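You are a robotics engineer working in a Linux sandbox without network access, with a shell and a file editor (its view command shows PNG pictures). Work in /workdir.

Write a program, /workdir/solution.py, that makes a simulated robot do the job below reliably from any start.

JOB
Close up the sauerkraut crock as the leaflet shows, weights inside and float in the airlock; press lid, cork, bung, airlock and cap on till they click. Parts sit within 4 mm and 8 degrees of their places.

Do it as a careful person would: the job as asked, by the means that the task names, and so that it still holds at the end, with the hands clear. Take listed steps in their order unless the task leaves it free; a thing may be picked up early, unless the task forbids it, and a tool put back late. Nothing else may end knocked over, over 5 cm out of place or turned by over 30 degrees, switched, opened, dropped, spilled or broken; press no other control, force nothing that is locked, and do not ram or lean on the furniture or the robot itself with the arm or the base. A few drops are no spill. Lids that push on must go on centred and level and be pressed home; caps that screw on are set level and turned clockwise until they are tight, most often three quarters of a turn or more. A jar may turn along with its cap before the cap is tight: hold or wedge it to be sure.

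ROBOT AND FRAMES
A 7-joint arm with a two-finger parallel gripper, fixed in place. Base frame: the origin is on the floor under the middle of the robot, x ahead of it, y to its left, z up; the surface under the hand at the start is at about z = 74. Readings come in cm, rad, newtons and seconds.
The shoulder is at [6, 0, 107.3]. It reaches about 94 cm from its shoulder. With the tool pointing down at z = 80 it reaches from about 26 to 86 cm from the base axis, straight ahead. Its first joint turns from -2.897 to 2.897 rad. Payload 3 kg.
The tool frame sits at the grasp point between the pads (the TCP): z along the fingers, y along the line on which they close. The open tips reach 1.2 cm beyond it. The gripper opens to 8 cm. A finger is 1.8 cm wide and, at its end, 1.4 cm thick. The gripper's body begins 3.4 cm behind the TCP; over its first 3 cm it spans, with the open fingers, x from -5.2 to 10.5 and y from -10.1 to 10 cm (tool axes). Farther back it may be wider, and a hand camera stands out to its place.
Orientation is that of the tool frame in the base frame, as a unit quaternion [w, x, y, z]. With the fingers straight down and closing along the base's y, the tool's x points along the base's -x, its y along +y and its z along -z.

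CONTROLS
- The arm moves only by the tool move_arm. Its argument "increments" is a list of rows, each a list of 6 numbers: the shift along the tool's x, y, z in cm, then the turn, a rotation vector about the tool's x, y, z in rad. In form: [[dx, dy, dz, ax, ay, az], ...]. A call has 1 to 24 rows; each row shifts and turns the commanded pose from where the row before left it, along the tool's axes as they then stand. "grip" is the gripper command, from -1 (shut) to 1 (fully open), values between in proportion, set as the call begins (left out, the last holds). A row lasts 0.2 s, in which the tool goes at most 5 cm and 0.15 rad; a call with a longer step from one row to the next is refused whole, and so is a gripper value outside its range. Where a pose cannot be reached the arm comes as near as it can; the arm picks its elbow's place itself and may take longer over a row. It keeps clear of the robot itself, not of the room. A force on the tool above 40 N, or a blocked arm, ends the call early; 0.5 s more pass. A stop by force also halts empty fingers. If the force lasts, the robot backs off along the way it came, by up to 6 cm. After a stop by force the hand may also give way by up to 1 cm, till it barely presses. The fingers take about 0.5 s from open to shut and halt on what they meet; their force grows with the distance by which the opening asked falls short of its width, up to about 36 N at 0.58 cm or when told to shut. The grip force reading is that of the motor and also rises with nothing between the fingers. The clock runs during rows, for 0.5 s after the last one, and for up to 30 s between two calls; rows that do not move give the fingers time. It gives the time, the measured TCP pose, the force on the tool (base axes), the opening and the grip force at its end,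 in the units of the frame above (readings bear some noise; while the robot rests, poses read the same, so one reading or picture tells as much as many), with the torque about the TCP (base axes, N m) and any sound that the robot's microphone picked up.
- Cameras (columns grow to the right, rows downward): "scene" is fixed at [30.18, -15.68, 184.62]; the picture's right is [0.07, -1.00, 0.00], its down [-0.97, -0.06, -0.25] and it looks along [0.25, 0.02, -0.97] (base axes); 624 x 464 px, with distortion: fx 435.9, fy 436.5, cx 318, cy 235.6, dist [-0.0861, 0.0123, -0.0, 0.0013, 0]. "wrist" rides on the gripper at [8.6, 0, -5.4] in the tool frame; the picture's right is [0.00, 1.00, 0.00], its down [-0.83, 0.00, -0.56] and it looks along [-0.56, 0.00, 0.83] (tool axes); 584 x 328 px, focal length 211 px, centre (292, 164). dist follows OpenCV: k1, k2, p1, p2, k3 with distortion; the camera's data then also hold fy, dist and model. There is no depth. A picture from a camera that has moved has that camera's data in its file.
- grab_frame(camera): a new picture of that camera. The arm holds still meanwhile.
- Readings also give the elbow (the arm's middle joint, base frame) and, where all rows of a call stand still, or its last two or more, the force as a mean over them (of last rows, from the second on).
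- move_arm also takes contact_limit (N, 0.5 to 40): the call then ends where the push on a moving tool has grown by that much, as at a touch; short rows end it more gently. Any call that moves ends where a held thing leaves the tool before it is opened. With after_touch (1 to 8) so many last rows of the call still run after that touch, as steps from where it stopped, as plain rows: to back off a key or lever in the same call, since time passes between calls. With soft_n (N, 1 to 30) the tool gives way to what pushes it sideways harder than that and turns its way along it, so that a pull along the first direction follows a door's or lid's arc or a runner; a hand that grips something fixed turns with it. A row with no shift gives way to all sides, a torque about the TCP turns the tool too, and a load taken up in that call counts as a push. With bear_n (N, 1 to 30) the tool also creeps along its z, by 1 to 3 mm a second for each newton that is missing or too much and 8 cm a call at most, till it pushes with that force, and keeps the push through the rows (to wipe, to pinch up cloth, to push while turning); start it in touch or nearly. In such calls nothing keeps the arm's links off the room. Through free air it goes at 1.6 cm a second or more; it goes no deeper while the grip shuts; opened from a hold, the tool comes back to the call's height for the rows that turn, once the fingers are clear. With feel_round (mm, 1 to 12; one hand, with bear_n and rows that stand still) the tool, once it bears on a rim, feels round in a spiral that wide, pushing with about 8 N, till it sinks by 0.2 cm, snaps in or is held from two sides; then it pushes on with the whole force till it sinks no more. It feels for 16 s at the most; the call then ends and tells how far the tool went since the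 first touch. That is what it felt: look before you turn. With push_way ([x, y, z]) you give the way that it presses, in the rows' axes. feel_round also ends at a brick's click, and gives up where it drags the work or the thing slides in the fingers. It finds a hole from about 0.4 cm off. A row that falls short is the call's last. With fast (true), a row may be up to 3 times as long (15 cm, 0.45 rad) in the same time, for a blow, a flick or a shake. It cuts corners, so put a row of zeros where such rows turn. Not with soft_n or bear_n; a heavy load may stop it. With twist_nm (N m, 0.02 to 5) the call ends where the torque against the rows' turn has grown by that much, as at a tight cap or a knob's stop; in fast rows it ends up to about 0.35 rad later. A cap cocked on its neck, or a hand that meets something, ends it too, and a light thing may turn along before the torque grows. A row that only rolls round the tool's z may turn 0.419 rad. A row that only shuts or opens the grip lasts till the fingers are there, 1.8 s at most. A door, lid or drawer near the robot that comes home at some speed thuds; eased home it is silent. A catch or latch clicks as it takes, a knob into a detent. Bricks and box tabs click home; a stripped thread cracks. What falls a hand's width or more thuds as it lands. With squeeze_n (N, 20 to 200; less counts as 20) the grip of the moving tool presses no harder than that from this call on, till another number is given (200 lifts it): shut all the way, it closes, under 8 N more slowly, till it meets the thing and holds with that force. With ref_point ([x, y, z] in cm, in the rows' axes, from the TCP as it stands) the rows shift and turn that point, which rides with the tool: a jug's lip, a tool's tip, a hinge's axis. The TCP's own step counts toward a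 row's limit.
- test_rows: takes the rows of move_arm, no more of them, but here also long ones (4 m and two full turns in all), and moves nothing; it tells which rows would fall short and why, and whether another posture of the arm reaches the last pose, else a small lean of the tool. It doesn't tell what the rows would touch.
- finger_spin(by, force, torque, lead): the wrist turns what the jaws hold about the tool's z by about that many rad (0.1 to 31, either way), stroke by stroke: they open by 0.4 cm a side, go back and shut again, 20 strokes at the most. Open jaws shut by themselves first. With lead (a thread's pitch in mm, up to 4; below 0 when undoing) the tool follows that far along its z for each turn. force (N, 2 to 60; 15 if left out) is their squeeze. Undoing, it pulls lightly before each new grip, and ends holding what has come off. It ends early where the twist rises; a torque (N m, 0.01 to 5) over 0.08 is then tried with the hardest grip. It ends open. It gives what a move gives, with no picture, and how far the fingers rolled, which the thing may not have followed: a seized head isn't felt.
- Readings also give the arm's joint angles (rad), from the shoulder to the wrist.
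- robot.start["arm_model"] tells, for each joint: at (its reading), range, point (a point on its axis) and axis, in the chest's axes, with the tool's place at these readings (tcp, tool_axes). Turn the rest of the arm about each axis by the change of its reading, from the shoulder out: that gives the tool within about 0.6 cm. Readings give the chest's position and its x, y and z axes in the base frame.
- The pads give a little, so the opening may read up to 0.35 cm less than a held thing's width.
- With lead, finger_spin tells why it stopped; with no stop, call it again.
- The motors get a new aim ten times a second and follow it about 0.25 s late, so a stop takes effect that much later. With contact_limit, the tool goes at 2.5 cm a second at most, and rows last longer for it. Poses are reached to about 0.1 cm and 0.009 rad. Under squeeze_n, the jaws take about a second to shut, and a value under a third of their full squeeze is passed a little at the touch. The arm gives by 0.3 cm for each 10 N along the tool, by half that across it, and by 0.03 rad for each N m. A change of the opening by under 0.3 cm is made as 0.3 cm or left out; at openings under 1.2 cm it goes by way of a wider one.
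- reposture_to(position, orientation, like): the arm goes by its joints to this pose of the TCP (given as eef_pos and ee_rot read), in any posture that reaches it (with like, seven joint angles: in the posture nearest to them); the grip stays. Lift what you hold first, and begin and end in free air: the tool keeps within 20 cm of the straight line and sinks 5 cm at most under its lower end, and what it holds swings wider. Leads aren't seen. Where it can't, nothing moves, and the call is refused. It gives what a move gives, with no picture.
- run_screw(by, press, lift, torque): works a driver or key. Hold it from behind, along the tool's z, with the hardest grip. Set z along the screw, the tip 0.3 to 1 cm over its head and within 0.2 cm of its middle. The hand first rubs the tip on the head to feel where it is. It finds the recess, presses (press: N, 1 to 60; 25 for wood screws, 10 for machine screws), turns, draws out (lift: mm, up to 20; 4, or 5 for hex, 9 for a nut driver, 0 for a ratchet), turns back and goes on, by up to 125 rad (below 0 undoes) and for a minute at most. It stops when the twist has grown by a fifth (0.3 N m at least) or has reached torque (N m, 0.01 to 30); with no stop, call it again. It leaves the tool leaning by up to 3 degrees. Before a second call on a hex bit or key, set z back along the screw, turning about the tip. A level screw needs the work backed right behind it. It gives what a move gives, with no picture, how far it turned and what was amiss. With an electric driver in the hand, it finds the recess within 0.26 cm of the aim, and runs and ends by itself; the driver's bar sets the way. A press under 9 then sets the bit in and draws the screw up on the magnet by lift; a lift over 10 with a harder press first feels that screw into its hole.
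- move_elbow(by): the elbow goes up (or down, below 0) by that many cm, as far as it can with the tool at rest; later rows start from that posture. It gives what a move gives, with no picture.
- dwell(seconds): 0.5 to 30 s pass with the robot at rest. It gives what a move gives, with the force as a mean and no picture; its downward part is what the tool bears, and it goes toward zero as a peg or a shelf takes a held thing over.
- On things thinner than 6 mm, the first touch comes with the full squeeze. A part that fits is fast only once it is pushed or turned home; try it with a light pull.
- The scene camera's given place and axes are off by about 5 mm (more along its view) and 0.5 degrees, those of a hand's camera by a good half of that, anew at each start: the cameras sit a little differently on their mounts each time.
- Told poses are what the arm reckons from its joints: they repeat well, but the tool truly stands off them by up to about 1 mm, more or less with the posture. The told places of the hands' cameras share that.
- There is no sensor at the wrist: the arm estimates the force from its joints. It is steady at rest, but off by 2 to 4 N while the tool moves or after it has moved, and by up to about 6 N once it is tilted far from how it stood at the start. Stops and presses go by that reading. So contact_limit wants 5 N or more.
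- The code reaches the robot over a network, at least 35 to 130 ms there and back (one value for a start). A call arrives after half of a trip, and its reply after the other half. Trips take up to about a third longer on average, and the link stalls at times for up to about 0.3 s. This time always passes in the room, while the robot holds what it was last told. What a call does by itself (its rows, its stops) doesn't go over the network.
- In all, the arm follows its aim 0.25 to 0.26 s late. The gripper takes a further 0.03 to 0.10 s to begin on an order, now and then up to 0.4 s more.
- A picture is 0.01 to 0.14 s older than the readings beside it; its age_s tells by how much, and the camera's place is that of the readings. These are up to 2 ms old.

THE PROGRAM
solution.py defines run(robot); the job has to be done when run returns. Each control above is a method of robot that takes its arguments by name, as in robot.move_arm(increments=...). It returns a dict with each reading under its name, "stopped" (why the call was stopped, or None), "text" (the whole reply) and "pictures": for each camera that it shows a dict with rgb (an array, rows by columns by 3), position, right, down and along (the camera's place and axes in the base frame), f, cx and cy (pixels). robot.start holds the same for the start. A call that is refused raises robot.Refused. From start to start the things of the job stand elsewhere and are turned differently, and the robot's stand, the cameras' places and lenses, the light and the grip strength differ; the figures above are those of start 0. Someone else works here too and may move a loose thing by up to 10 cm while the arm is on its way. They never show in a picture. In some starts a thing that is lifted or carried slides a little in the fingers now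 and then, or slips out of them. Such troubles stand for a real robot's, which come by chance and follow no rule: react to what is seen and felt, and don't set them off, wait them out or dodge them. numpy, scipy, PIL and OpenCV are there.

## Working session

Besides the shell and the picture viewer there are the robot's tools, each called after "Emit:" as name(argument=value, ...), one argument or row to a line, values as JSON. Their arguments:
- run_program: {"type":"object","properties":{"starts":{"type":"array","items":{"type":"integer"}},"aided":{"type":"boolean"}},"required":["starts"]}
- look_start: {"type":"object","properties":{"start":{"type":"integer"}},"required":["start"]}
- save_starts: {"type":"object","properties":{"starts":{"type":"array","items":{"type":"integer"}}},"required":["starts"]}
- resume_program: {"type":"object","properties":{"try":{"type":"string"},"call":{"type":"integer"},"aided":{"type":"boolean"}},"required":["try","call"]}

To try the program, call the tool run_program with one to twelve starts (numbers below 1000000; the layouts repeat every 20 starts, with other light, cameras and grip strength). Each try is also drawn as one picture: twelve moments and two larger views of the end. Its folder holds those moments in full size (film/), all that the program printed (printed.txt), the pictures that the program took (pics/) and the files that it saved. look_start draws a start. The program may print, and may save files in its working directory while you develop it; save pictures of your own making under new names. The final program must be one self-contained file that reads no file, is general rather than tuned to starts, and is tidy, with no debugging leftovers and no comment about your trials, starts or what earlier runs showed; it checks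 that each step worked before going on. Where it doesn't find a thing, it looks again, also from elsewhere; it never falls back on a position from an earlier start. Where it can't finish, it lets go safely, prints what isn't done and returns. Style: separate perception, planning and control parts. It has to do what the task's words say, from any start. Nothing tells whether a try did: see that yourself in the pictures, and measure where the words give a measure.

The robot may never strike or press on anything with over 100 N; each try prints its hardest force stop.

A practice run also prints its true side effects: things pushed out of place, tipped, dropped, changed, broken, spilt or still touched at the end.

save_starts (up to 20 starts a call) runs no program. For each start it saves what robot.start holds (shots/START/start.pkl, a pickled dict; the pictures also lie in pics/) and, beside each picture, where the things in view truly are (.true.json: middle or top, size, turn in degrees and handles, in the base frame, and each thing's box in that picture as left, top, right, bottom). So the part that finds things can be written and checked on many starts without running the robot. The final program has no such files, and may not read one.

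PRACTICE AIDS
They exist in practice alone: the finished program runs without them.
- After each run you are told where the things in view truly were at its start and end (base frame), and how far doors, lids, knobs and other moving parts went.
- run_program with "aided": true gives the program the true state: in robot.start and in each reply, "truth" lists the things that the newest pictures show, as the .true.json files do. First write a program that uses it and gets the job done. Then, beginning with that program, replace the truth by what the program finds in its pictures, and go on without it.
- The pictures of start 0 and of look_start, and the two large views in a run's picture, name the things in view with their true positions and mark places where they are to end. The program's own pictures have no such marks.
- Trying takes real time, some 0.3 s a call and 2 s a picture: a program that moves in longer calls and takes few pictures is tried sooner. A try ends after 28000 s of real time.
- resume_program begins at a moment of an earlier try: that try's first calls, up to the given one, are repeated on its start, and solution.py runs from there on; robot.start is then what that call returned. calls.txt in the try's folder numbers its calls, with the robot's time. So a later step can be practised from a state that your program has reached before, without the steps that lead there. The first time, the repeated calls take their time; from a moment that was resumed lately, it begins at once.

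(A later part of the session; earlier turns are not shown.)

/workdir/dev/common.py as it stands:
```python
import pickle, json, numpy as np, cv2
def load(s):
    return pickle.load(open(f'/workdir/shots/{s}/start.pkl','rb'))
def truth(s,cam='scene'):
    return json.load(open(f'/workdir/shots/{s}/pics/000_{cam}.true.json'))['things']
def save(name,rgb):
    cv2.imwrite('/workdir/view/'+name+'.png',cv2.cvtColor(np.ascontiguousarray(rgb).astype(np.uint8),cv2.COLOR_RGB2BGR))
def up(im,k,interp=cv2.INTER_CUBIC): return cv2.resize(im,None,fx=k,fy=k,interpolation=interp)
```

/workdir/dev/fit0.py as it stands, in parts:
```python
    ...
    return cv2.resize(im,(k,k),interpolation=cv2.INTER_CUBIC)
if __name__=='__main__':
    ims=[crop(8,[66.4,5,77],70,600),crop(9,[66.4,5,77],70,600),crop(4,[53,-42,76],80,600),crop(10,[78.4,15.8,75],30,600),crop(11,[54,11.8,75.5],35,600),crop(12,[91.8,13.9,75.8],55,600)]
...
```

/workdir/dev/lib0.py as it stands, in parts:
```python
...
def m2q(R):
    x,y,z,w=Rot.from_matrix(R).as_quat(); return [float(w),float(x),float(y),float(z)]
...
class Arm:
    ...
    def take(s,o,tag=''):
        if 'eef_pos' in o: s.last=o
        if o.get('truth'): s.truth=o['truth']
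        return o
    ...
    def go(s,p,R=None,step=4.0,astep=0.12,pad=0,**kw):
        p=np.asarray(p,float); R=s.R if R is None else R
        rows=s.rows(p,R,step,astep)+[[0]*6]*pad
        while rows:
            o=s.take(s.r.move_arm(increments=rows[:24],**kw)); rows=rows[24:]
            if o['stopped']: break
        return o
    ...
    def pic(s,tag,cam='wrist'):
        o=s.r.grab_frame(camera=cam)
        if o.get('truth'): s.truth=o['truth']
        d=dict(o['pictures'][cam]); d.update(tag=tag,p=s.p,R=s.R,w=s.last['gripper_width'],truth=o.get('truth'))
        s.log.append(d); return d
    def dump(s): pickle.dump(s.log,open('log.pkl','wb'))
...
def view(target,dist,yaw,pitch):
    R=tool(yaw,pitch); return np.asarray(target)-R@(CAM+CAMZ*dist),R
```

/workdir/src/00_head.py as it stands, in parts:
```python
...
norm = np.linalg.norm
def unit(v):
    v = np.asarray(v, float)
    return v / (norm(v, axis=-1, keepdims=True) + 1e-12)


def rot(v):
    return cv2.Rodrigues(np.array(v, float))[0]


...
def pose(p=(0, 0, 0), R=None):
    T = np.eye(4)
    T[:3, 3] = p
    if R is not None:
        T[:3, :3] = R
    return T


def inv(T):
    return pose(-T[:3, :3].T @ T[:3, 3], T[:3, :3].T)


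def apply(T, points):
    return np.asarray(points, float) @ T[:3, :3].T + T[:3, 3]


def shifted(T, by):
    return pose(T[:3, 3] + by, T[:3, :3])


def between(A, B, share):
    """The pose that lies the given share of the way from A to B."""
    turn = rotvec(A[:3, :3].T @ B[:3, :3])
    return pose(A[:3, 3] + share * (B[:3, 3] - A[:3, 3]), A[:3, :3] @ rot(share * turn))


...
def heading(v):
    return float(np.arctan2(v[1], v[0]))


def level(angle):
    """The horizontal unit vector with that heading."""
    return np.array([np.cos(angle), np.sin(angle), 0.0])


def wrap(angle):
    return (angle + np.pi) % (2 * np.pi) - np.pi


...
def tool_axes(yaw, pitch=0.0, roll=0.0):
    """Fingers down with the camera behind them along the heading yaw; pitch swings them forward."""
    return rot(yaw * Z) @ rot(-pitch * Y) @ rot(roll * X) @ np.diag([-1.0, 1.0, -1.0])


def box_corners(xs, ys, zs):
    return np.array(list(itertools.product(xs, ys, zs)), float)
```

View /workdir/view/t.png

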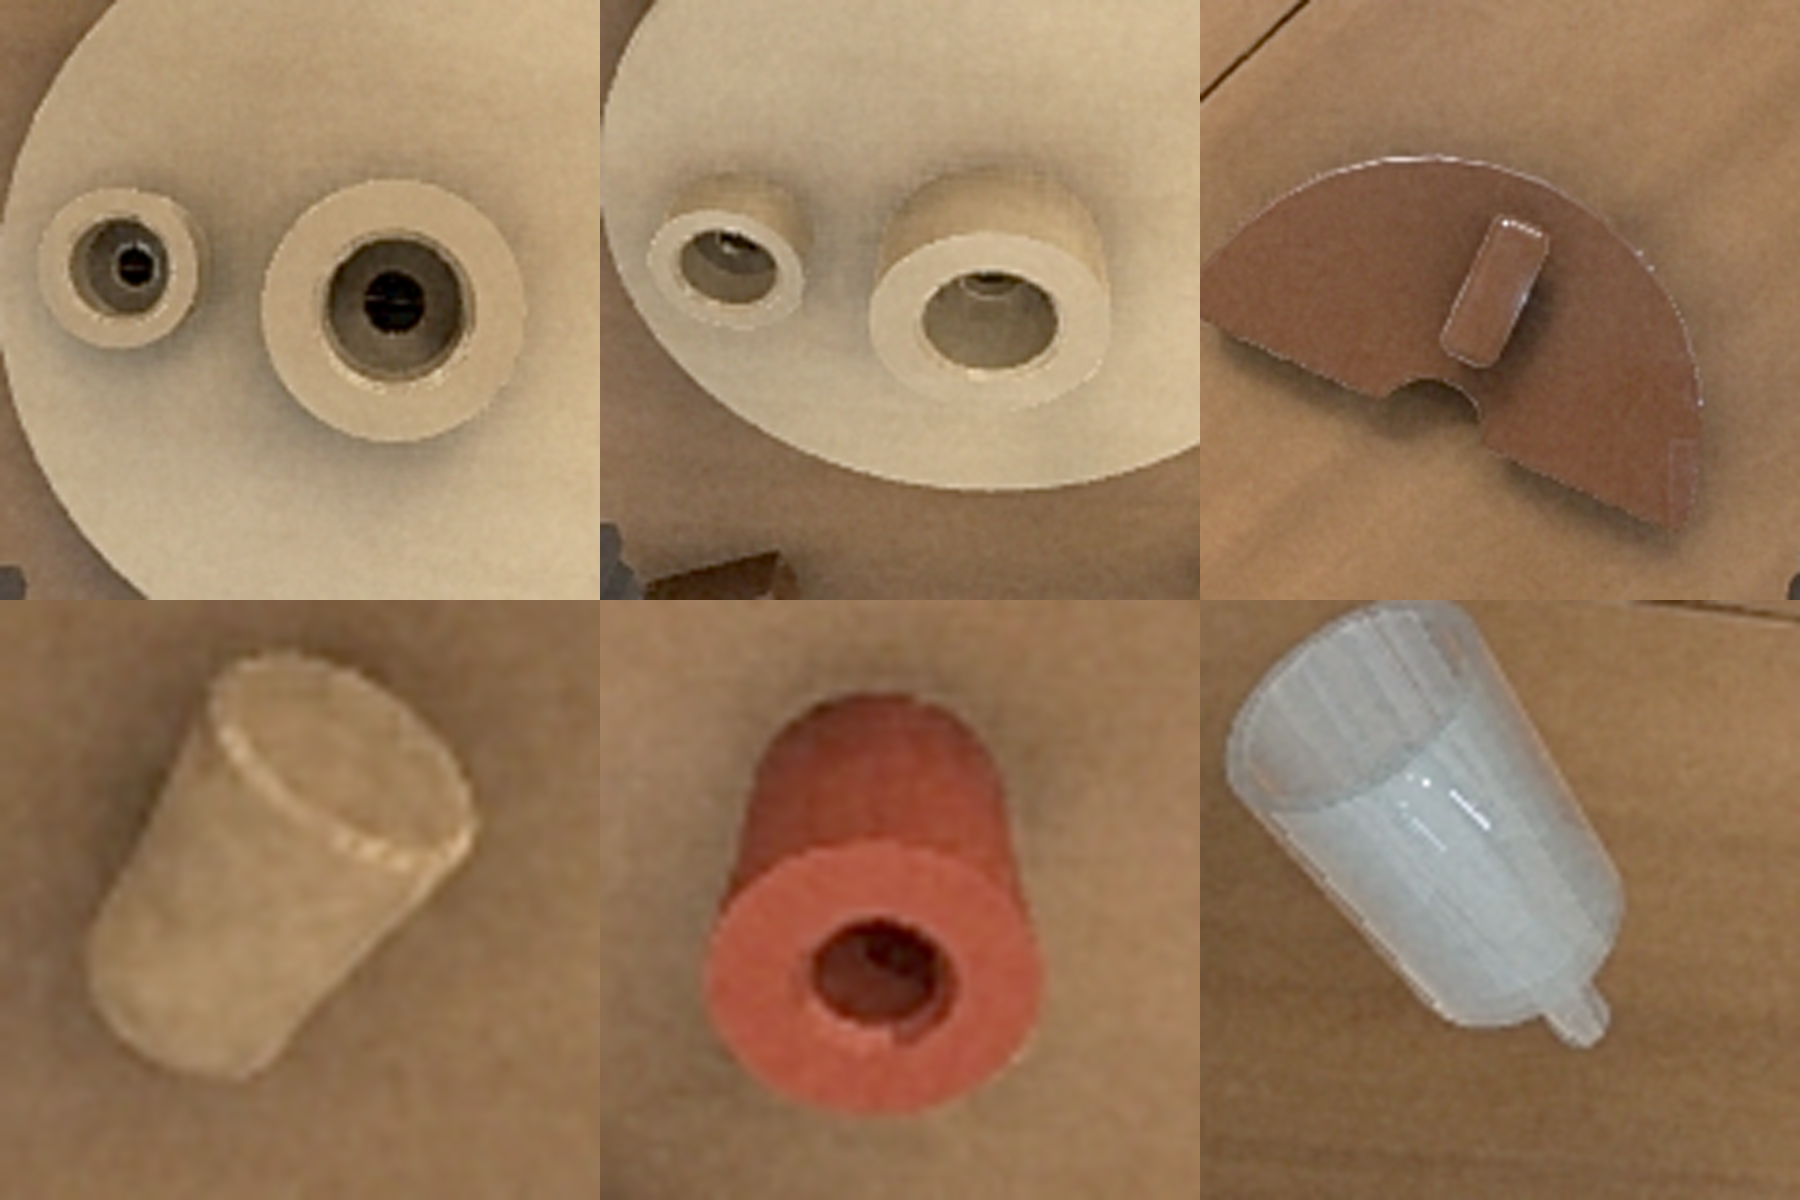

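```bash
cd /workdir/src; cat > 10_shapes.py <<'E'
# ======================================================================================
# Part models
# ======================================================================================


class Section:
    """A polygon with a fast inside test; a thin skin counts as outside."""

    CELL = 0.02

    def __init__(self, polygon):
        polygon = np.asarray(polygon, float)
        self.low = polygon.min(0) - 5 * self.CELL
        cells = np.round((polygon - self.low) / self.CELL).astype(np.int32)
        grid = np.zeros(cells.max(0)[::-1] + 6, np.uint8)
        self.grid = cv2.erode(cv2.fillPoly(grid, [cells], 1), np.ones((5, 5), np.uint8)) > 0

    def contains(self, a, b):
        i = np.clip((a - self.low[0]) / self.CELL + 0.5, 0, self.grid.shape[1] - 1).astype(int)
        j = np.clip((b - self.low[1]) / self.CELL + 0.5, 0, self.grid.shape[0] - 1).astype(int)
        return self.grid[j, i]


def line_points(a, b, step):
    """Evenly spread points between a and b, and the line's direction at each."""
    a, b = np.asarray(a, float), np.asarray(b, float)
    count = max(1, int(round(norm(b - a) / step)))
    points = a + (np.arange(count)[:, None] + 0.5) / count * (b - a)
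    return points, np.tile(unit(b - a), (count, 1))


def ring_points(radius, height, step):
    angles = np.linspace(0, 2 * np.pi, max(12, int(2 * np.pi * radius / step)), endpoint=False)
    out = np.c_[np.cos(angles), np.sin(angles), 0 * angles]
    return radius * out + height * Z, np.cross(Z, out)


def joined(pairs):
    pairs = list(pairs) or [(np.zeros((0, 3)), np.zeros((0, 3)))]
    return np.vstack([p[0] for p in pairs]), np.vstack([p[1] for p in pairs])


class Lathe:
    """A solid of revolution. profile runs from the axis over the outside and back to the axis, as
    (radius, height); rims are the circles and sides the stretches that show as edges."""

    def __init__(self, profile, rims, sides=(), at=(0.0, 0.0)):
        self.profile, self.rims, self.sides = np.array(profile, float), rims, sides
        self.at = np.array([at[0], at[1], 0.0])
        self.section = Section(np.vstack([self.profile, self.profile[::-1] * [-1, 1]]))

    def contains(self, p):
        return self.section.contains(np.hypot(p[..., 0] - self.at[0], p[..., 1] - self.at[1]), p[..., 2])

    def edges(self, eye, step):
        eye = eye - self.at
        found = [ring_points(r, z, step) for r, z in self.rims]
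        for (r0, z0), (r1, z1) in self.sides:
            cosine = (r0 + (r1 - r0) * (eye[2] - z0) / (z1 - z0)) / (np.hypot(eye[0], eye[1]) + 1e-9)
            if abs(cosine) < 0.98:
                for sign in (-1, 1):
                    out = level(heading(eye) + sign * np.arccos(cosine))
                    found.append(line_points(r0 * out + z0 * Z, r1 * out + z1 * Z, step))
        points, tangents = joined(found)
        return points + self.at, tangents

    def surface(self, step):
        places = [p for a, b in zip(self.profile, self.profile[1:]) for p in line_points(a, b, step)[0]]
        return np.vstack([ring_points(r, z, step)[0] for r, z in places + list(self.profile)]) + self.at


class Prism:
    """An upright prism. corners are the polygon's points whose upright edges are sharp."""

    def __init__(self, polygon, low, high, corners=(), foot=True):
        self.polygon, self.low, self.high = np.array(polygon, float), low, high
        self.corners, self.foot = corners, foot
        self.section = Section(self.polygon)

    def contains(self, p):
        inside = self.section.contains(p[..., 0], p[..., 1])
        return inside & (p[..., 2] > self.low - 0.01) & (p[..., 2] < self.high - 0.04)

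    def border(self, height, step):
        loop = np.c_[self.polygon, np.full(len(self.polygon), height)]
        points, tangents = joined(line_points(a, b, 0.05) for a, b in zip(loop, np.roll(loop, -1, 0)))
        every = max(1, int(step / 0.05))
        return points[every // 2::every], tangents[every // 2::every]

    def edges(self, eye, step):
        found = [self.border(self.high, step)] + ([self.border(self.low, step)] if self.foot else [])
        found += [line_points((*self.polygon[i], self.low), (*self.polygon[i], self.high), step)
                  for i in self.corners]
        return joined(found)

    def surface(self, step):
        heights = np.linspace(self.low, self.high, 2 + int((self.high - self.low) / step))
        low, high = self.polygon.min(0), self.polygon.max(0)
        top = box_corners(np.arange(low[0] + step / 2, high[0], step),
                          np.arange(low[1] + step / 2, high[1], step), [self.high])
        top = top[self.section.contains(top[:, 0], top[:, 1])]
        return np.vstack([self.border(z, step)[0] for z in heights] + [top])


class Shape:
    """A union of solids in a part's own frame: z is up when it is fitted, the origin at its foot."""

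    def __init__(self, *solids):
        self.solids = solids
        self.points = np.vstack([s.surface(0.6) for s in solids])
        self.height = self.points[:, 2].max()
        self.middle = (self.points.min(0) + self.points.max(0)) / 2
        self.reach = norm(self.points - self.middle, axis=1).max()

    def contains(self, p):
        return np.any([s.contains(p) for s in self.solids], axis=0)

    def hides(self, points, eye):
        """Which of the points lie behind this shape as seen from eye (all in the shape's frame)."""
        way = unit(eye - points)
        nearest = np.sum((self.middle - points) * way, axis=1)
        first = np.maximum(nearest - self.reach, 0)
        shares = np.linspace(0.08, 1, 48) ** 2
        steps = first[:, None] + (np.maximum(nearest + self.reach, 0.1) - first)[:, None] * shares
        return self.contains(points[:, None] + steps[..., None] * way[:, None]).any(axis=1)

    def edges(self, eye, step):
        points, tangents = joined(s.edges(eye, step) for s in self.solids)
        seen = ~self.hides(points, eye)
        return points[seen], tangents[seen]


def rectangle(x0, x1, y0, y1):
    return [(x0, y0), (x1, y0), (x1, y1), (x0, y1)]


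def half_disc(radius, notch, gap):
    """The outline of a weight: the part of a ring with y above gap."""
    arcs = [np.linspace(np.arcsin(gap / r), np.pi - np.arcsin(gap / r), n) for r, n in ((radius, 40), (notch, 10))]
    return [radius * level(a)[:2] for a in arcs[0]] + [notch * level(a)[:2] for a in arcs[1][::-1]]


def plug(foot, top, height, bore=0.0):
    """A tapered plug, narrow end down."""
    profile = [(bore, 0), (foot, 0), (top, height), (bore, height)]
    rims = [(foot, 0), (top, height)] + ([(bore, height)] if bore else [])
    return Lathe(profile, rims, [((foot, 0), (top, height))])


def collar(radius, bore, low, high, floor, at=(0.0, 0.0)):
    profile = [(0, floor - 0.2), (radius, floor - 0.2), (radius, high), (bore, high), (bore, floor), (0, floor)]
    return Lathe(profile, [(radius, high), (bore, high)], [((radius, low), (radius, high))], at)

E
cat > /workdir/dev/dims.py <<'E'
DIMS=dict(
 crock=dict(R=7.3,r=6.4,H=12.0,fill=6.5,Rb=7.3),
 plate=dict(R=6.1,t=0.5,r=0.85,H=4.2),
 weight=dict(R=6.0,notch=1.15,gap=0.2,t=1.3,hw=0.55,y0=1.7,y1=4.5,H=3.2),
 lid=dict(R=7.6,z0=1.0,z1=1.8,Rc=2.25,rc=1.15,H=3.6,Rs=1.4,rs=0.85,Hs=3.2,off=4.8),
 cork=dict(r0=0.8,r1=1.05,H=2.7),
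 bung=dict(r0=1.05,r1=1.3,H=2.9,b=0.52),
 airlock=dict(R=1.8,r=0.45,zs=2.8,zb=3.0,H=8.0),
 float=dict(R=1.1,H=3.0),
 cap=dict(R=2.15,H=1.3),
)
def make(n,d):
    class D: pass
    o=D(); o.__dict__.update(d); d=o
    if n=='crock': return Shape(Lathe([(0,0),(d.Rb,0),(d.R,d.H),(d.r,d.H),(d.r,d.fill),(0,d.fill)],[(d.Rb,0),(d.R,d.H),(d.r,d.H),(d.r,d.fill)],[((d.Rb,0),(d.R,d.H))]))
    if n=='plate': return Shape(Lathe([(0,0),(d.R,0),(d.R,d.t),(d.r,d.t),(d.r,d.H),(0,d.H)],[(d.R,0),(d.R,d.t),(d.r,d.H)],[((d.r,d.t),(d.r,d.H))]))
    if n=='weight': return Shape(Prism(half_disc(d.R,d.notch,d.gap),0,d.t,(0,39,40,49)),Prism(rectangle(-d.hw,d.hw,d.y0,d.y1),d.t,d.H,(0,1,2,3),False))
    if n=='lid': return Shape(Lathe([(0,0),(6.2,0),(6.2,d.z0),(d.R,d.z0),(d.R,d.z1),(0,d.z1)],[(d.R,d.z0),(d.R,d.z1)]),collar(d.Rc,d.rc,d.z1,d.H,d.z1),collar(d.Rs,d.rs,d.z1,d.Hs,d.z1,(d.off,0)))
    if n=='cork': return Shape(plug(d.r0,d.r1,d.H))
    if n=='bung': return Shape(plug(d.r0,d.r1,d.H,d.b))
    if n=='airlock': return Shape(Lathe([(0,0),(d.r,0),(d.r,d.zs),(d.R,d.zb),(d.R,d.H),(0,d.H)],[(d.r,0),(d.R,d.zb),(d.R,d.H)],[((d.r,0),(d.r,d.zs)),((d.R,d.zb),(d.R,d.H))]))
    if n in('float','cap'): return Shape(plug(d.R,d.R,d.H))
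NAMES={'sauerkraut crock':'crock','cabbage plate':'plate','crock weight':'weight','airlock float':'float','crock lid':'lid','cork':'cork','rubber bung':'bung','airlock':'airlock','airlock cap':'cap','airlock stand':'stand','leaflet':'leaflet'}
E
cat > /workdir/src/40_kin.py <<'E'
# ======================================================================================
# Planning
# ======================================================================================


def turns(axis, angles):
    """Rotation matrices about one axis for many angles."""
    K = np.cross(np.eye(3), axis)
    return np.eye(3) + np.sin(angles)[:, None, None] * K + (1 - np.cos(angles))[:, None, None] * (K @ K)


class Kinematics:
    """Forward and inverse kinematics, for many postures at a time."""

    def __init__(self, start):
        model = start["arm_model"]
        chest = pose(start["chest position"], np.array(start["chest axes"]).T)
        self.home = np.array(model["at"])
        self.low, self.high = np.array(model["range"]).T
        self.points = apply(chest, model["point"])
        self.axes = unit(np.array(model["axis"]) @ chest[:3, :3].T)
        self.tool = chest @ pose(model["tcp"], Rotation.from_matrix(np.array(model["tool_axes"]).T).as_matrix())
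        self.shoulder = self.points[0]

    def forward(self, q):
        """Tool poses, and a point on and the direction of each joint's axis."""
        R, t = np.tile(np.eye(3), (len(q), 1, 1)), np.zeros((len(q), 3))
        points, axes = [], []
        for j in range(7):
            points.append(R @ self.points[j] + t)
            axes.append(R @ self.axes[j])
            R = R @ turns(self.axes[j], q[:, j] - self.home[j])
            t = points[-1] - R @ self.points[j]
        T = np.tile(np.eye(4), (len(q), 1, 1))
        T[:, :3, :3], T[:, :3, 3] = R, t
        return T @ self.tool, np.stack(points, 1), np.stack(axes, 1)

    def seeds(self, poses):
        """Elbow-up postures that face the poses."""
        q = np.tile([0.0, 0.4, 0.0, 1.8, 0.0, 0.9, 0.0], (len(poses), 1))
        wrist = poses[:, :3, 3] - 20 * poses[:, :3, 2] - self.shoulder
        q[:, 0] = np.arctan2(wrist[:, 1], wrist[:, 0])
        side = poses[:, :3, 1]
        middle = (self.low[6] + self.high[6]) / 2
        q[:, 6] = middle + wrap(q[:, 0] - np.arctan2(-side[:, 0], side[:, 1]) - middle)
        return np.clip(q, self.low + 0.1, self.high - 0.1)

    def inverse(self, poses, q=None, rounds=60):
        """Postures for the poses, with the elbow up and away from the limits; and which ones arrive."""
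        poses = np.asarray(poses)
        q = self.seeds(poses) if q is None else np.array(np.broadcast_to(q, (len(poses), 7)))
        for k in range(rounds + 1):
            T, points, axes = self.forward(q)
            turn = Rotation.from_matrix(poses[:, :3, :3] @ T[:, :3, :3].transpose(0, 2, 1)).as_rotvec()
            error = np.c_[(poses[:, :3, 3] - T[:, :3, 3]) / 30, turn]
            if k == rounds:
                return q, norm(error, axis=1) < 2e-3
            J = np.concatenate([np.cross(axes, T[:, None, :3, 3] - points) / 30, axes], axis=2)
            solver = J @ np.linalg.inv(J.transpose(0, 2, 1) @ J + 2e-3 * np.eye(6))
            wish = np.maximum(self.low + 0.4 - q, 0) - np.maximum(q - self.high + 0.4, 0)
            wish[:, 2] -= 0.5 * q[:, 2]
            wish *= 0.6 * (k < rounds - 12)
            step = wish + np.einsum("nij,nj->ni", solver, error - np.einsum("nij,ni->nj", J, wish))
            step *= np.minimum(1, 0.3 / (np.abs(step).max(axis=1, keepdims=True) + 1e-9))
            q = np.clip(q + step, self.low + 0.06, self.high - 0.06)

    def strain(self, q):
        """How awkward postures are: near a limit, stretched out, or with the elbow to the side."""
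        room = np.minimum(q - self.low, self.high - q)
        return (np.sum((np.maximum(0.45 - room, 0) / 0.3) ** 2, axis=-1)
                + (np.maximum(0.6 - q[..., 3], 0) / 0.3) ** 2 + 0.5 * q[..., 2] ** 2)


def hand_boxes(opening):
    """The hand as boxes in the tool frame: (low corner, high corner), fingers first."""
    half = opening / 2
    finger = [((-0.9, half, -0.9), (0.9, half + 1.45, 1.28)),
              ((-1.0, half + 0.7, -2.2), (1.0, half + 2.1, -0.9)),
              ((-1.1, half + 0.2, -3.4), (1.1, half + 2.7, -2.2))]
    other = [((a[0], -b[1], a[2]), (b[0], -a[1], b[2])) for a, b in finger]
    body = [((-3.0, -10.1, -4.5), (3.0, 10.1, -3.4)),
            ((-5.2, -10.1, -13.0), (5.2, 10.1, -4.5)),
            ((5.0, -3.0, -10.0), (9.8, 3.0, -4.9)),
            ((5.0, -3.0, -10.0), (11.0, 3.0, -6.3))]
    return np.array(finger + other + body)


def box_distances(boxes, points):
    """Signed distance from each box to the nearest of the points."""
    if not len(points):
        return np.full(len(boxes), 9.0)
    out = np.abs(points[None] - boxes.mean(axis=1)[:, None]) - (boxes[:, 1] - boxes[:, 0])[:, None] / 2
    return (norm(np.maximum(out, 0), axis=2) + np.minimum(out.max(axis=2), 0)).min(axis=1)

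E
cd ../dev; cat > ex3.py <<'E'
import pickle
def truth_pose(t,shape):
    yaw=np.radians(t['yaw']); tilt=np.radians(t['tilt'])
    R=rot(yaw*Z)@rot(tilt*Y)
    return pose(np.array(t['centre'])-R@shape.middle,R)
def run(robot):
    a=Arm(robot); K=Kinematics(robot.start); tr=robot.start['truth']
    S={n:make(n,d) for n,d in DIMS.items()}
    cloud=[apply(truth_pose(t,S[NAMES[t['name']]]),S[NAMES[t['name']]].points) for t in tr if NAMES[t['name']] in S]
    cloud=np.vstack(cloud); B=hand_boxes(8)
    def clear(T):
        c=apply(T,np.vstack([box_corners(*b.T) for b in B]))
        return min(box_distances(B,apply(inv(T),cloud[::3])).min(),c[:,2].min()-74,(83-c[:,0].max()) if c[:,1].min()<-5 else 9)
    def rep(T,q):
        t0=a.last['clock']
        try: a.take(robot.reposture_to(position=[float(v) for v in T[:3,3]],orientation=m2q(T[:3,:3]),like=[float(v) for v in q]))
        except robot.Refused as e: print('refused',e); return False
        print('   rep dt',round(a.last['clock']-t0,1),'dq',a.q-q,'err',a.p-T[:3,3],a.last['stopped'])
        return True
    for t in tr:
        n=NAMES[t['name']]
        if n=='stand' or (n=='weight' and t['centre'][0]>70): continue
        c=np.array(t['centre']); az=np.arctan2(c[1],c[0]-6)
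        if n=='crock': c=c+[0,0,4]
        views=[(-1.2,0.0),(1.5,0.5),(3.0,0.0),(0,0.6),(0,-0.55)]
        for dy,pitch in views:
            ok=False
            for dist in (12,14,16,18,20,23):
                if dist<dict(crock=18,lid=14,plate=14,weight=14).get(n,0): continue
                p,R=view(c,dist,az+dy,pitch); T=pose(p,R); U=shifted(T,[0,0,max(0,97-p[2])])
                q,g=K.inverse([T,U])
                if g.all() and min(clear(between(T,U,s)) for s in (0,.2,.5,1))>1.2: ok=True;break
            if not ok: print(n,dy,pitch,'skip'); continue
            a.go(np.r_[a.p[:2],max(97,a.p[2])])
            if not rep(U,q[1]): continue
            a.go(p,R,pad=2); print(n,dy,pitch,dist,a.last['stopped'],a.q-q[0]); a.pic(n)
    a.dump()
E
cat lib0.py ../src/00_head.py ../src/10_shapes.py ../src/40_kin.py dims.py ex3.py > ../solution.py; python3 -c "
exec(open('../solution.py').read())
import time
d=pickle.load(open('../shots/4/start.pkl','rb')); K=Kinematics(d)
P=[pose([x,10,76],tool_axes(y,p)) for x in (35,50,70,85,92) for y in np.arange(-3,3,.5) for p in (-.8,0,.5)]
t=time.time(); q,ok=K.inverse(P); print(time.time()-t,len(P)); print(ok.reshape(5,12,3).transpose(0,2,1)*1); print(q.reshape(5,12,3,7)[1,:,0])
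"
```

```text
0.1030738353729248 180
[[[0 0 1 1 1 1 1 1 1 1 1 1]
  [1 1 1 1 1 1 1 1 1 1 1 1]
  [1 1 1 1 0 0 0 0 1 1 1 1]]

 [[0 0 1 1 1 1 1 1 1 1 1 1]
  [1 1 1 1 1 1 1 1 1 1 1 1]
  [1 1 1 1 1 1 0 0 1 1 1 1]]

 [[0 1 1 1 1 1 0 0 1 1 1 1]
  [1 1 1 1 1 1 1 1 1 1 1 1]
  [1 1 0 1 1 1 1 1 1 1 1 1]]

 [[1 1 1 0 0 0 0 0 0 0 1 1]
  [1 0 0 1 1 1 1 1 1 1 1 1]
  [0 0 0 0 1 1 1 1 1 1 0 0]]

 [[1 0 0 0 0 0 0 0 0 0 0 1]
  [0 0 0 0 0 0 0 0 0 0 0 0]
  [0 0 0 0 0 0 1 1 0 0 0 0]]]
[[ 0.45  0.71 -0.15  2.79  0.08 -0.52 -2.97]
 [-0.4   0.78  0.31  2.7  -0.46 -0.52 -3.59]
 [ 0.07  0.46  0.    2.46  1.85  0.71  0.3 ]
 [ 0.01  0.51  0.    2.35  1.25  0.85  0.38]
 [ 0.01  0.59  0.    2.17  0.78  1.04  0.37]
 [ 0.07  0.67  0.    2.    0.43  1.22  0.27]
 [ 0.17  0.72  0.    1.89  0.13  1.32  0.09]
 [ 0.29  0.72 -0.    1.9  -0.16  1.32 -0.11]
 [ 0.38  0.66 -0.    2.02 -0.46  1.2  -0.28]
 [ 0.44  0.58 -0.    2.19 -0.83  1.02 -0.38]
 [ 0.43  0.5  -0.    2.36 -1.31  0.84 -0.38]
 [ 0.36  0.45 -0.    2.47 -1.92  0.7  -0.29]]
```

Emit:
run_program(
  starts=[4],
  aided=true,
)

```text
start 4: the program ran to its end; ended at 257 s after 140 calls; force stops 0; side effects: none; picture: runs/005_start4/film.png
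truly, at the start (base frame, cm): sauerkraut crock middle [53.4, 1.2, 80.0], turned 7.0 degrees; cabbage plate middle [53.7, -17.5, 76.1], turned -118.0 degrees; crock weight middle [65.8, -36.9, 75.6], turned 174.0 degrees; crock weight middle [74.1, -11.7, 75.6], turned -114.0 degrees; airlock float middle [76.1, 9.6, 75.5], turned -93.0 degrees; crock lid middle [63.9, 27.1, 75.8], turned -89.0 degrees; cork middle [67.8, 9.8, 74.9], turned 23.0 degrees; rubber bung middle [44.0, 40.8, 75.5], turned -19.0 degrees; airlock middle [42.9, 15.2, 75.8], turned -178.0 degrees; airlock cap middle [59.0, 48.4, 74.6], turned -179.0 degrees; airlock stand middle [72.0, 41.0, 75.3], turned -90.0 degrees
truly, at the end (base frame, cm): sauerkraut crock middle [53.4, 1.2, 80.0], turned 7.0 degrees; cabbage plate middle [46.5, -11.3, 76.1], turned -119.0 degrees; crock weight middle [65.8, -36.9, 75.6], turned 174.0 degrees; crock weight middle [74.1, -11.7, 75.6], turned -114.0 degrees; airlock float middle [76.1, 9.6, 75.5], turned -93.0 degrees; crock lid middle [63.9, 27.1, 75.8], turned -89.0 degrees; cork middle [67.8, 9.8, 74.9], turned 23.0 degrees; airlock middle [42.9, 15.2, 75.8], turned -178.0 degrees; airlock cap middle [59.0, 48.4, 74.6], turned -179.0 degrees; airlock stand middle [72.0, 41.0, 75.3], turned -90.0 degrees
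.    0.   -0.   -0.  ] err [-0.02 -0.01 -0.02] None
cork -1.2 0.0 18 None [ 0.01 -0.   -0.02  0.    0.02  0.   -0.02]
   rep dt 5.2 dq [-0.02 -0.    0.02  0.   -0.01 -0.    0.01] err [ 0.03 -0.    0.01] None
cork 1.5 0.5 23 None [-0.02  0.    0.02  0.   -0.01 -0.   -0.  ]
   rep dt 2.0 dq [-0.02  0.    0.02 -0.   -0.01  0.    0.01] err [ 0.01  0.01 -0.03] None
cork 3.0 0.0 14 None [-0.01  0.    0.   -0.   -0.01 -0.    0.01]
cork 0 0.6 skip
   rep dt 4.8 dq [ 0.01 -0.01 -0.01  0.01  0.01 -0.01 -0.  ] err [-0.03  0.04  0.03] None
cork 0 -0.55 12 None [ 0.   -0.   -0.01  0.    0.01 -0.    0.  ]
   rep dt 3.0 dq [-0.08 -0.    0.08  0.   -0.02 -0.01  0.01] err [ 0.01 -0.   -0.05] None
bung -1.2 0.0 12 None [-0.02 -0.    0.02  0.   -0.03  0.    0.02]
   rep dt 5.1 dq [-0.09  0.    0.09 -0.   -0.02 -0.01  0.01] err [-0.01 -0.03  0.01] None
bung 1.5 0.5 12 None [-0.1   0.    0.11  0.01 -0.06 -0.04  0.04]
   rep dt 2.0 dq [-0.15 -0.    0.15  0.   -0.02 -0.    0.01] err [-0.    0.02 -0.02] None
bung 3.0 0.0 12 None [-0.06 -0.    0.05  0.   -0.04 -0.    0.03]
   rep dt 4.8 dq [ 0.15  0.   -0.13 -0.    0.09 -0.   -0.07] err [0.01 0.03 0.  ] None
bung 0 0.6 12 None [-0.12  0.01  0.14 -0.    0.13 -0.01 -0.15]
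   rep dt 3.3 dq [ 0.01 -0.   -0.01  0.    0.01 -0.   -0.  ] err [-0.02 -0.01 -0.05] None
bung 0 -0.55 12 None [-0.01  0.    0.   -0.   -0.    0.    0.  ]
   rep dt 2.8 dq [-0.01  0.    0.01 -0.    0.01  0.   -0.01] err [-0.   -0.03  0.01] None
airlock -1.2 0.0 12 None [-0.02  0.    0.02 -0.   -0.01  0.01  0.  ]
airlock 1.5 0.5 skip
   rep dt 6.4 dq [ 0.02  0.   -0.02 -0.   -0.01  0.    0.  ] err [0.01 0.01 0.  ] None
airlock 3.0 0.0 18 None [ 0.02  0.   -0.02 -0.    0.    0.   -0.  ]
airlock 0 0.6 skip
   rep dt 4.8 dq [-0.09  0.    0.09 -0.   -0.01  0.    0.01] err [-0.   -0.02  0.  ] None
airlock 0 -0.55 20 None [ 0.  0. -0. -0.  0.  0. -0.]
   rep dt 2.3 dq [-0.01  0.    0.02 -0.   -0.02  0.    0.01] err [-0.01  0.04  0.03] None
cap -1.2 0.0 12 None [-0.02  0.    0.02 -0.   -0.01  0.    0.01]
   rep dt 5.1 dq [-0.05  0.    0.07 -0.   -0.04 -0.01  0.02] err [-0.    0.03  0.02] None
cap 1.5 0.5 12 None [-0.06 -0.    0.08  0.01 -0.08 -0.03  0.04]
   rep dt 2.3 dq [-0.05  0.    0.06 -0.01 -0.04  0.    0.02] err [-0.01 -0.03  0.04] None
cap 3.0 0.0 12 None [-0.04  0.    0.04 -0.   -0.06 -0.    0.04]
   rep dt 4.8 dq [ 0.02  0.   -0.02 -0.    0.01  0.01 -0.01] err [ 0.03  0.02 -0.01] None
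cap 0 0.6 12 None [-0.    0.    0.01  0.    0.01 -0.01 -0.01]
cap 0 -0.55 skip
```

```bash
cd /workdir/dev; cat > fitdims.py <<'E'
import sys; sys.path.insert(0,'/workdir/dev')
from common import *
from scipy.optimize import least_squares
for f in ('00_head','10_shapes','40_kin'): exec(open(f'/workdir/src/{f}.py').read())
exec(open('dims.py').read())
np.set_printoptions(precision=3,suppress=True,linewidth=200)
L=pickle.load(open('/workdir/runs/005_start4/log.pkl','rb'))
def camT(d): return pose(d['position'],Rotation.from_matrix(np.array([d['right'],d['down'],d['along']]).T).as_matrix())
def proj(d,C,P):
    Q=apply(inv(C),P); return np.c_[Q[:,0]/Q[:,2]*d['f']+d['cx'],Q[:,1]/Q[:,2]*d['f']+d['cy']]
def tpose(t,shape):
    R=rot(np.radians(t['yaw'])*Z)@rot(np.radians(t['tilt'])*Y)
    return pose(np.array(t['centre'])-R@shape.middle,R)
def feat(rgb):
    l=np.log(cv2.GaussianBlur(rgb.astype(np.float32),(0,0),0.6)/255+0.06)
    return np.dstack([l.mean(2),1.3*(l[...,0]-l[...,1]),0.9*(l[...,1]-l[...,2])])
def overlay(d,C,shape,T,k=440,mark=True):
    P,_=shape.edges(apply(inv(T),C[:3,3]),0.2); uv=proj(d,C,apply(T,P)); c=(uv.min(0)+uv.max(0))/2; r=(uv.max(0)-uv.min(0)).max()*0.62
    s=k/(2*r); M=np.array([[s,0,k/2-s*c[0]],[0,s,k/2-s*c[1]]])
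    im=cv2.warpAffine((255*(d['rgb']/255.)**0.75).astype(np.uint8),M,(k,k),flags=cv2.INTER_CUBIC)
    if mark:
        for u in uv@M[:,:2].T+M[:,2]: cv2.circle(im,tuple(int(round(v*16)) for v in u),14,(0,255,255),-1,cv2.LINE_AA,4)
    return im
def sheet(ims,n):
    ims=list(ims)
    while len(ims)%n: ims.append(0*ims[0])
    return np.vstack([np.hstack(ims[i:i+n]) for i in range(0,len(ims),n)])
if __name__=='__main__':
    ims=[]
    print([d['tag'] for d in L])
    for n in DIMS:
        S=make(n,DIMS[n])
        for d in [d for d in L if d['tag']==n][:2]:
            t=[t for t in d['truth'] if NAMES[t['name']]==n][0]
            ims.append(overlay(d,camT(d),S,tpose(t,S),300))
    save('t',sheet(ims,6))
E
python3 fitdims.py
```

```text
['crock', 'crock', 'crock', 'crock', 'plate', 'plate', 'plate', 'plate', 'weight', 'weight', 'weight', 'weight', 'float', 'float', 'lid', 'lid', 'lid', 'lid', 'lid', 'cork', 'cork', 'cork', 'cork', 'bung', 'bung', 'bung', 'bung', 'bung', 'airlock', 'airlock', 'airlock', 'cap', 'cap', 'cap', 'cap']
```

View /workdir/view/t.png

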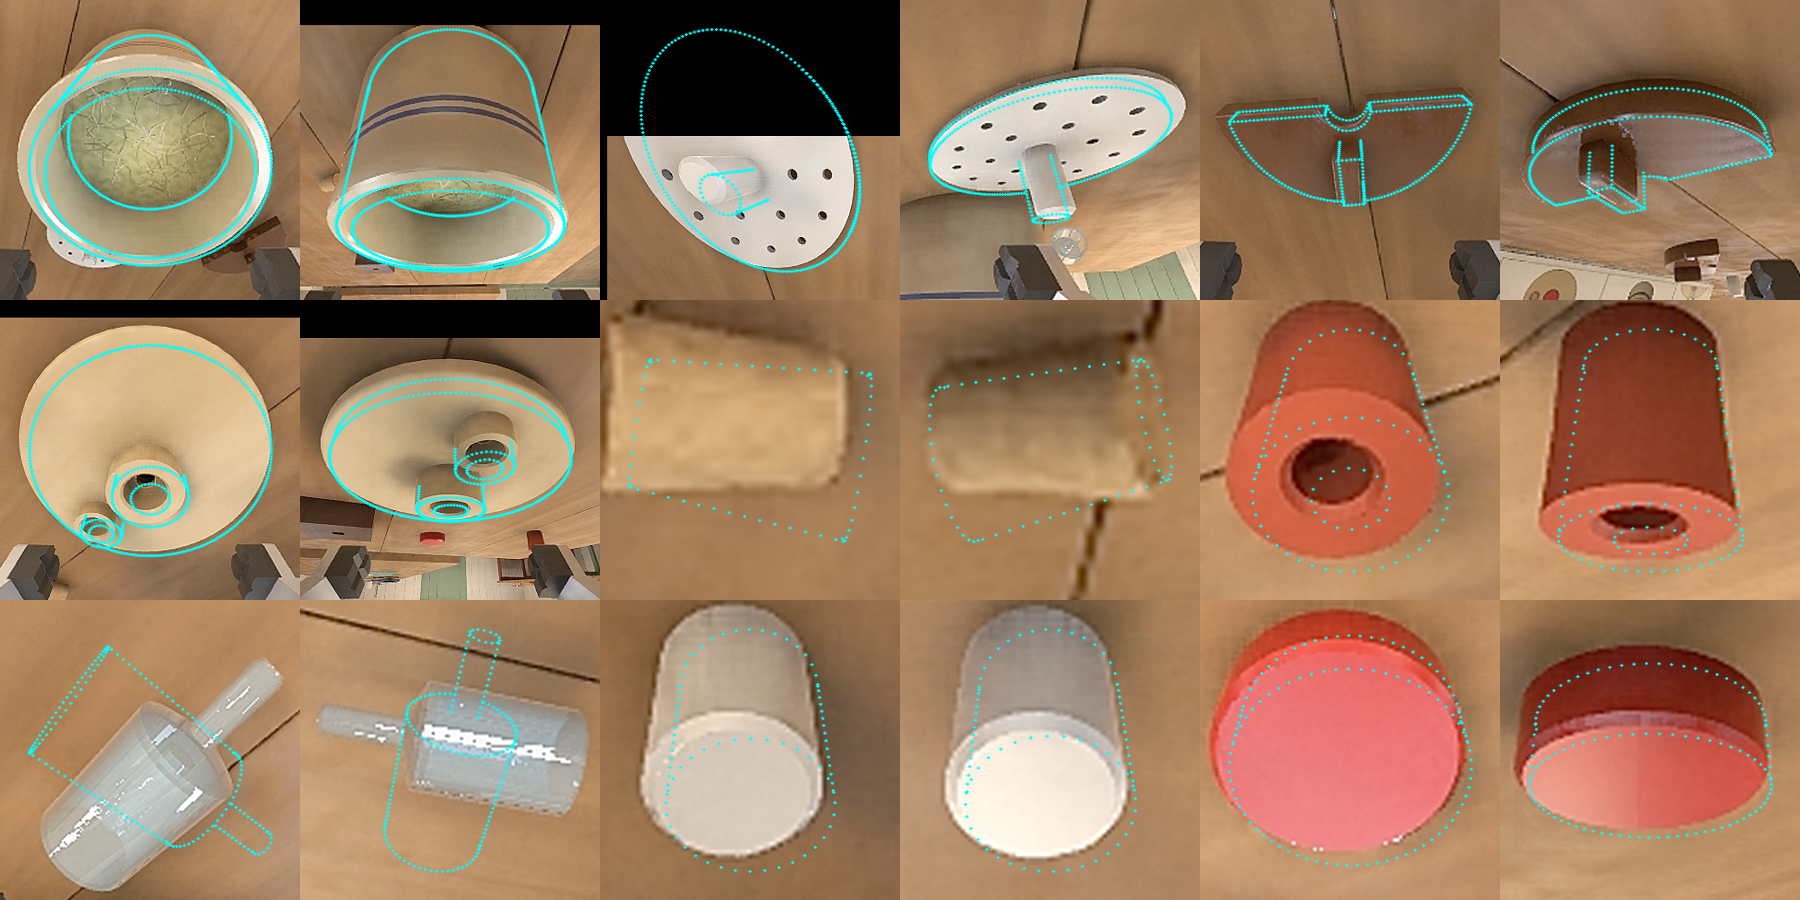

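```bash
cd /workdir/dev; cat > fitdims2.py <<'E'
from fitdims import *
from scipy.spatial import cKDTree
def search(F,uv,n,Lr):
    t=np.c_[-n[:,1],n[:,0]]; s=np.arange(-Lr-1,Lr+1.01,0.5)
    prof=0
    for o in (-1,0,1):
        xy=(uv[:,None]+s[None,:,None]*n[:,None]+o*t[:,None]).astype(np.float32)
        prof=prof+cv2.remap(F,xy[...,0],xy[...,1],cv2.INTER_LINEAR,borderMode=cv2.BORDER_REPLICATE)/3
    g=norm(prof[:,2:]-prof[:,:-2],axis=2); s=s[1:-1]
    pk=np.zeros_like(g); pk[:,1:-1]=g[:,1:-1]*((g[:,1:-1]>=g[:,2:])&(g[:,1:-1]>g[:,:-2]))
    i=(np.sqrt(pk)*np.exp(-0.5*(s/(0.6*Lr))**2)).argmax(1); k=np.arange(len(g)); i=np.clip(i,1,len(s)-2)
    a,b,c=g[k,i-1],g[k,i],g[k,i+1]
    return s[i]+0.5*np.clip(0.5*(a-c)/(a-2*b+c-1e-9),-.5,.5),pk[k,i]
def dense(S,eye):
    return joined(s.edges(eye,0.03) for s in S.solids)[0]
def lying(n,d,x):
    if n=='cork':
        a=np.arctan((d['r1']-d['r0'])/d['H']); h=(d['r0']+d['r1'])/2*np.cos(a)
    else: a=0;h=d['R']
    R=rot(x[2]*Z)@rot((np.pi/2-a)*Y); return pose(np.array([x[0],x[1],74+h])-R@[0,0,d['H']/2],R)
def P(n,d,x,S):
    if n in('cork','airlock'): return lying(n,d,x)
    R=rot(x[2]*Z); m=np.array([0,3.1,0]) if n=='weight' else np.zeros(3)
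    return pose(np.array([x[0],x[1],74])-R@m,R)
for d in L: d['F']=feat(d['rgb'])
cam=np.array([0.,0,0,0,0,0])
def C(d,cam): return camT(d)@pose(cam[:3],rot(cam[3:]/10))
X0={}
for n in DIMS:
    d=[d for d in L if d['tag']==n][-1]; t=[t for t in d['truth'] if NAMES[t['name']]==n][0]
    X0[n]=np.r_[t['centre'][:2],np.radians(t['yaw'])]
X0['airlock'][2]=np.radians(-178+180+90+0); X0['cork'][2]=np.radians(23+180)
def matches(n,dm,x,cam,Lr):
    S=make(n,dm); T=P(n,dm,x,S); out=[]
    for d in L:
        if d['tag']!=n: continue
        c=C(d,cam); eye=apply(inv(T),c[:3,3]); p,t=S.edges(eye,0.12 if S.reach<5 else 0.25)
        uv=proj(d,c,apply(T,p)); dv=proj(d,c,apply(T,p+0.01*t))-uv; nn=unit(np.c_[-dv[:,1],dv[:,0]])
        ok=(uv[:,0]>5)&(uv[:,0]<578)&(uv[:,1]>5)&(uv[:,1]<322)&~((uv[:,1]>215)&(np.abs(uv[:,0]-292)>70))
        p,uv,nn=p[ok],uv[ok],nn[ok]; o,g=search(d['F'],uv,nn,Lr); ok=g>0.025
        out.append((d,p[ok],(uv+o[:,None]*nn)[ok],nn[ok],np.minimum(1,g[ok]/0.08)))
    return out
def res(n,dm,x,cam,M,same=False):
    S=None if same else make(n,dm); T=P(n,dm,x,S); r=[]
    for d,p,tg,nn,w in M:
        c=C(d,cam)
        if not same:
            D=dense(S,apply(inv(T),c[:3,3])); p=D[cKDTree(D).query(p)[1]]
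        r.append(w*np.sum((proj(d,c,apply(T,p))-tg)*nn,1))
    return np.concatenate(r)
def gn(f,x,eps,sig):
    r=f(x); J=np.array([(f(x+eps*e)-f(x-eps*e))/(2*eps) for e in np.eye(len(x))]).T; dx=0*x
    for k in range(8):
        w=1/(1+((r+J@dx)/sig)**2); dx=-np.linalg.solve((J.T*w)@J+1.0*np.eye(len(x)),(J.T*w)@r)
    return x+dx,np.median(np.abs(r+J@dx))
if __name__=='__main__':
    cam=np.array([-.25,-.3,-.2,0,0,0])
    for n in ('cork','airlock'):
        best=[]
        for y in np.arange(0,6.28,0.13):
            x=X0[n].copy(); x[2]=y; best.append((sum(np.sum(m[4]) for m in matches(n,DIMS[n],x,cam,2.5)),y))
        X0[n][2]=max(best)[1]; print(n,np.degrees(X0[n][2]))
    for it,Lr in enumerate((8,6,5,4,3,3,2.5,2,2,2)):
        use=['float','cap','bung','plate','weight','lid','crock']
        M={n:matches(n,DIMS[n],X0[n],cam,Lr) for n in use}
        def f(v): return np.concatenate([res(n,DIMS[n],np.r_[v[6+2*i:8+2*i],X0[n][2]],v[:6],M[n],True) for i,n in enumerate(use)])
        v,m=gn(f,np.r_[cam,np.concatenate([X0[n][:2] for n in use])],0.01,Lr/4); cam=v[:6]
        for i,n in enumerate(use): X0[n][:2]=v[6+2*i:8+2*i]
        print(Lr,cam,m)
        if it<2: continue
        for n in DIMS:
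            Mn=matches(n,DIMS[n],X0[n],cam,Lr); ks=[k for k in DIMS[n] if not(k=='H' or (n,k) in(('airlock','R'),('cap','R'),('plate','R')))]
            def f(v): return res(n,{**DIMS[n],**dict(zip(ks,v[3:]))},v[:3],cam,Mn)
            v,m=gn(f,np.r_[X0[n],[DIMS[n][k] for k in ks]],0.03,Lr/4); X0[n]=v[:3]; DIMS[n].update(zip(ks,v[3:]))
            if it==9: print(n,m,X0[n],{k:round(float(v),2) for k,v in DIMS[n].items()})
    pickle.dump((cam,X0,DIMS),open('dimfit.pkl','wb'))
    ims=[]
    for n in DIMS:
        S=make(n,DIMS[n])
        for d in [d for d in L if d['tag']==n][-3:-1]: ims.append(overlay(d,C(d,cam),S,P(n,DIMS[n],X0[n],S),300))
    save('t',sheet(ims,6))
E
time python3 fitdims2.py
```

```text
cork 283.0411507946267
airlock 268.14424812122525
8 [-0.229 -0.485 -0.282 -0.199  0.066  0.122] 2.041674620235519
6 [-0.174 -0.524 -0.28  -0.26   0.066  0.154] 1.5561063131919304
5 [-0.133 -0.509 -0.231 -0.274  0.064  0.123] 1.3208424148424962
4 [-0.145 -0.464 -0.161 -0.258  0.089  0.18 ] 0.8427900104510289
3 [-0.147 -0.425 -0.129 -0.237  0.103  0.189] 0.6666206285774445
3 [-0.159 -0.399 -0.092 -0.224  0.118  0.188] 0.6713155725729449
2.5 [-0.183 -0.382 -0.058 -0.216  0.141  0.174] 0.5772941440970055
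2 [-0.189 -0.384 -0.019 -0.222  0.154  0.165] 0.5007520010756025
2 [-0.197 -0.376  0.009 -0.222  0.168  0.161] 0.4505570077896354
2 [-0.202 -0.376  0.029 -0.229  0.179  0.152] 0.44003881587533816
crock 0.39164616240773603 [53.33   1.183 -0.505] {'R': 7.45, 'r': 6.68, 'H': 12.0, 'fill': 6.03, 'Rb': 7.53}
plate 0.4802787175211219 [ 46.088 -11.243  -1.992] {'R': 6.1, 't': 0.62, 'r': 0.92, 'H': 4.2}
weight 0.40557697231362955 [ 65.646 -36.504   3.018] {'R': 6.23, 'notch': 1.32, 'gap': 0.44, 't': 1.27, 'hw': 0.6, 'y0': 2.1, 'y1': 4.78, 'H': 3.2}
lid 0.5611240748900894 [63.75  27.1   -1.529] {'R': 7.95, 'z0': 1.04, 'z1': 1.28, 'Rc': 2.08, 'rc': 1.01, 'H': 3.6, 'Rs': 1.34, 'rs': 0.83, 'Hs': 3.05, 'off': 4.82}
cork 0.4527164616433176 [67.83   9.93   4.913] {'r0': 0.81, 'r1': 1.15, 'H': 2.7}
bung 0.468640422618747 [43.976 40.798  0.579] {'r0': 1.1, 'r1': 1.19, 'H': 2.9, 'b': 0.4}
airlock 0.45546860240650733 [43.084 15.291  4.701] {'R': 1.8, 'r': 0.46, 'zs': 2.8, 'zb': 3.19, 'H': 8.0}
float 0.3702848513380941 [75.655  9.917 -1.945] {'R': 1.15, 'H': 3.0}
cap 0.5367932898292849 [58.966 48.406 -1.7  ] {'R': 2.15, 'H': 1.3}
real	0m18.230s
user	0m18.660s
sys	0m0.258s
```

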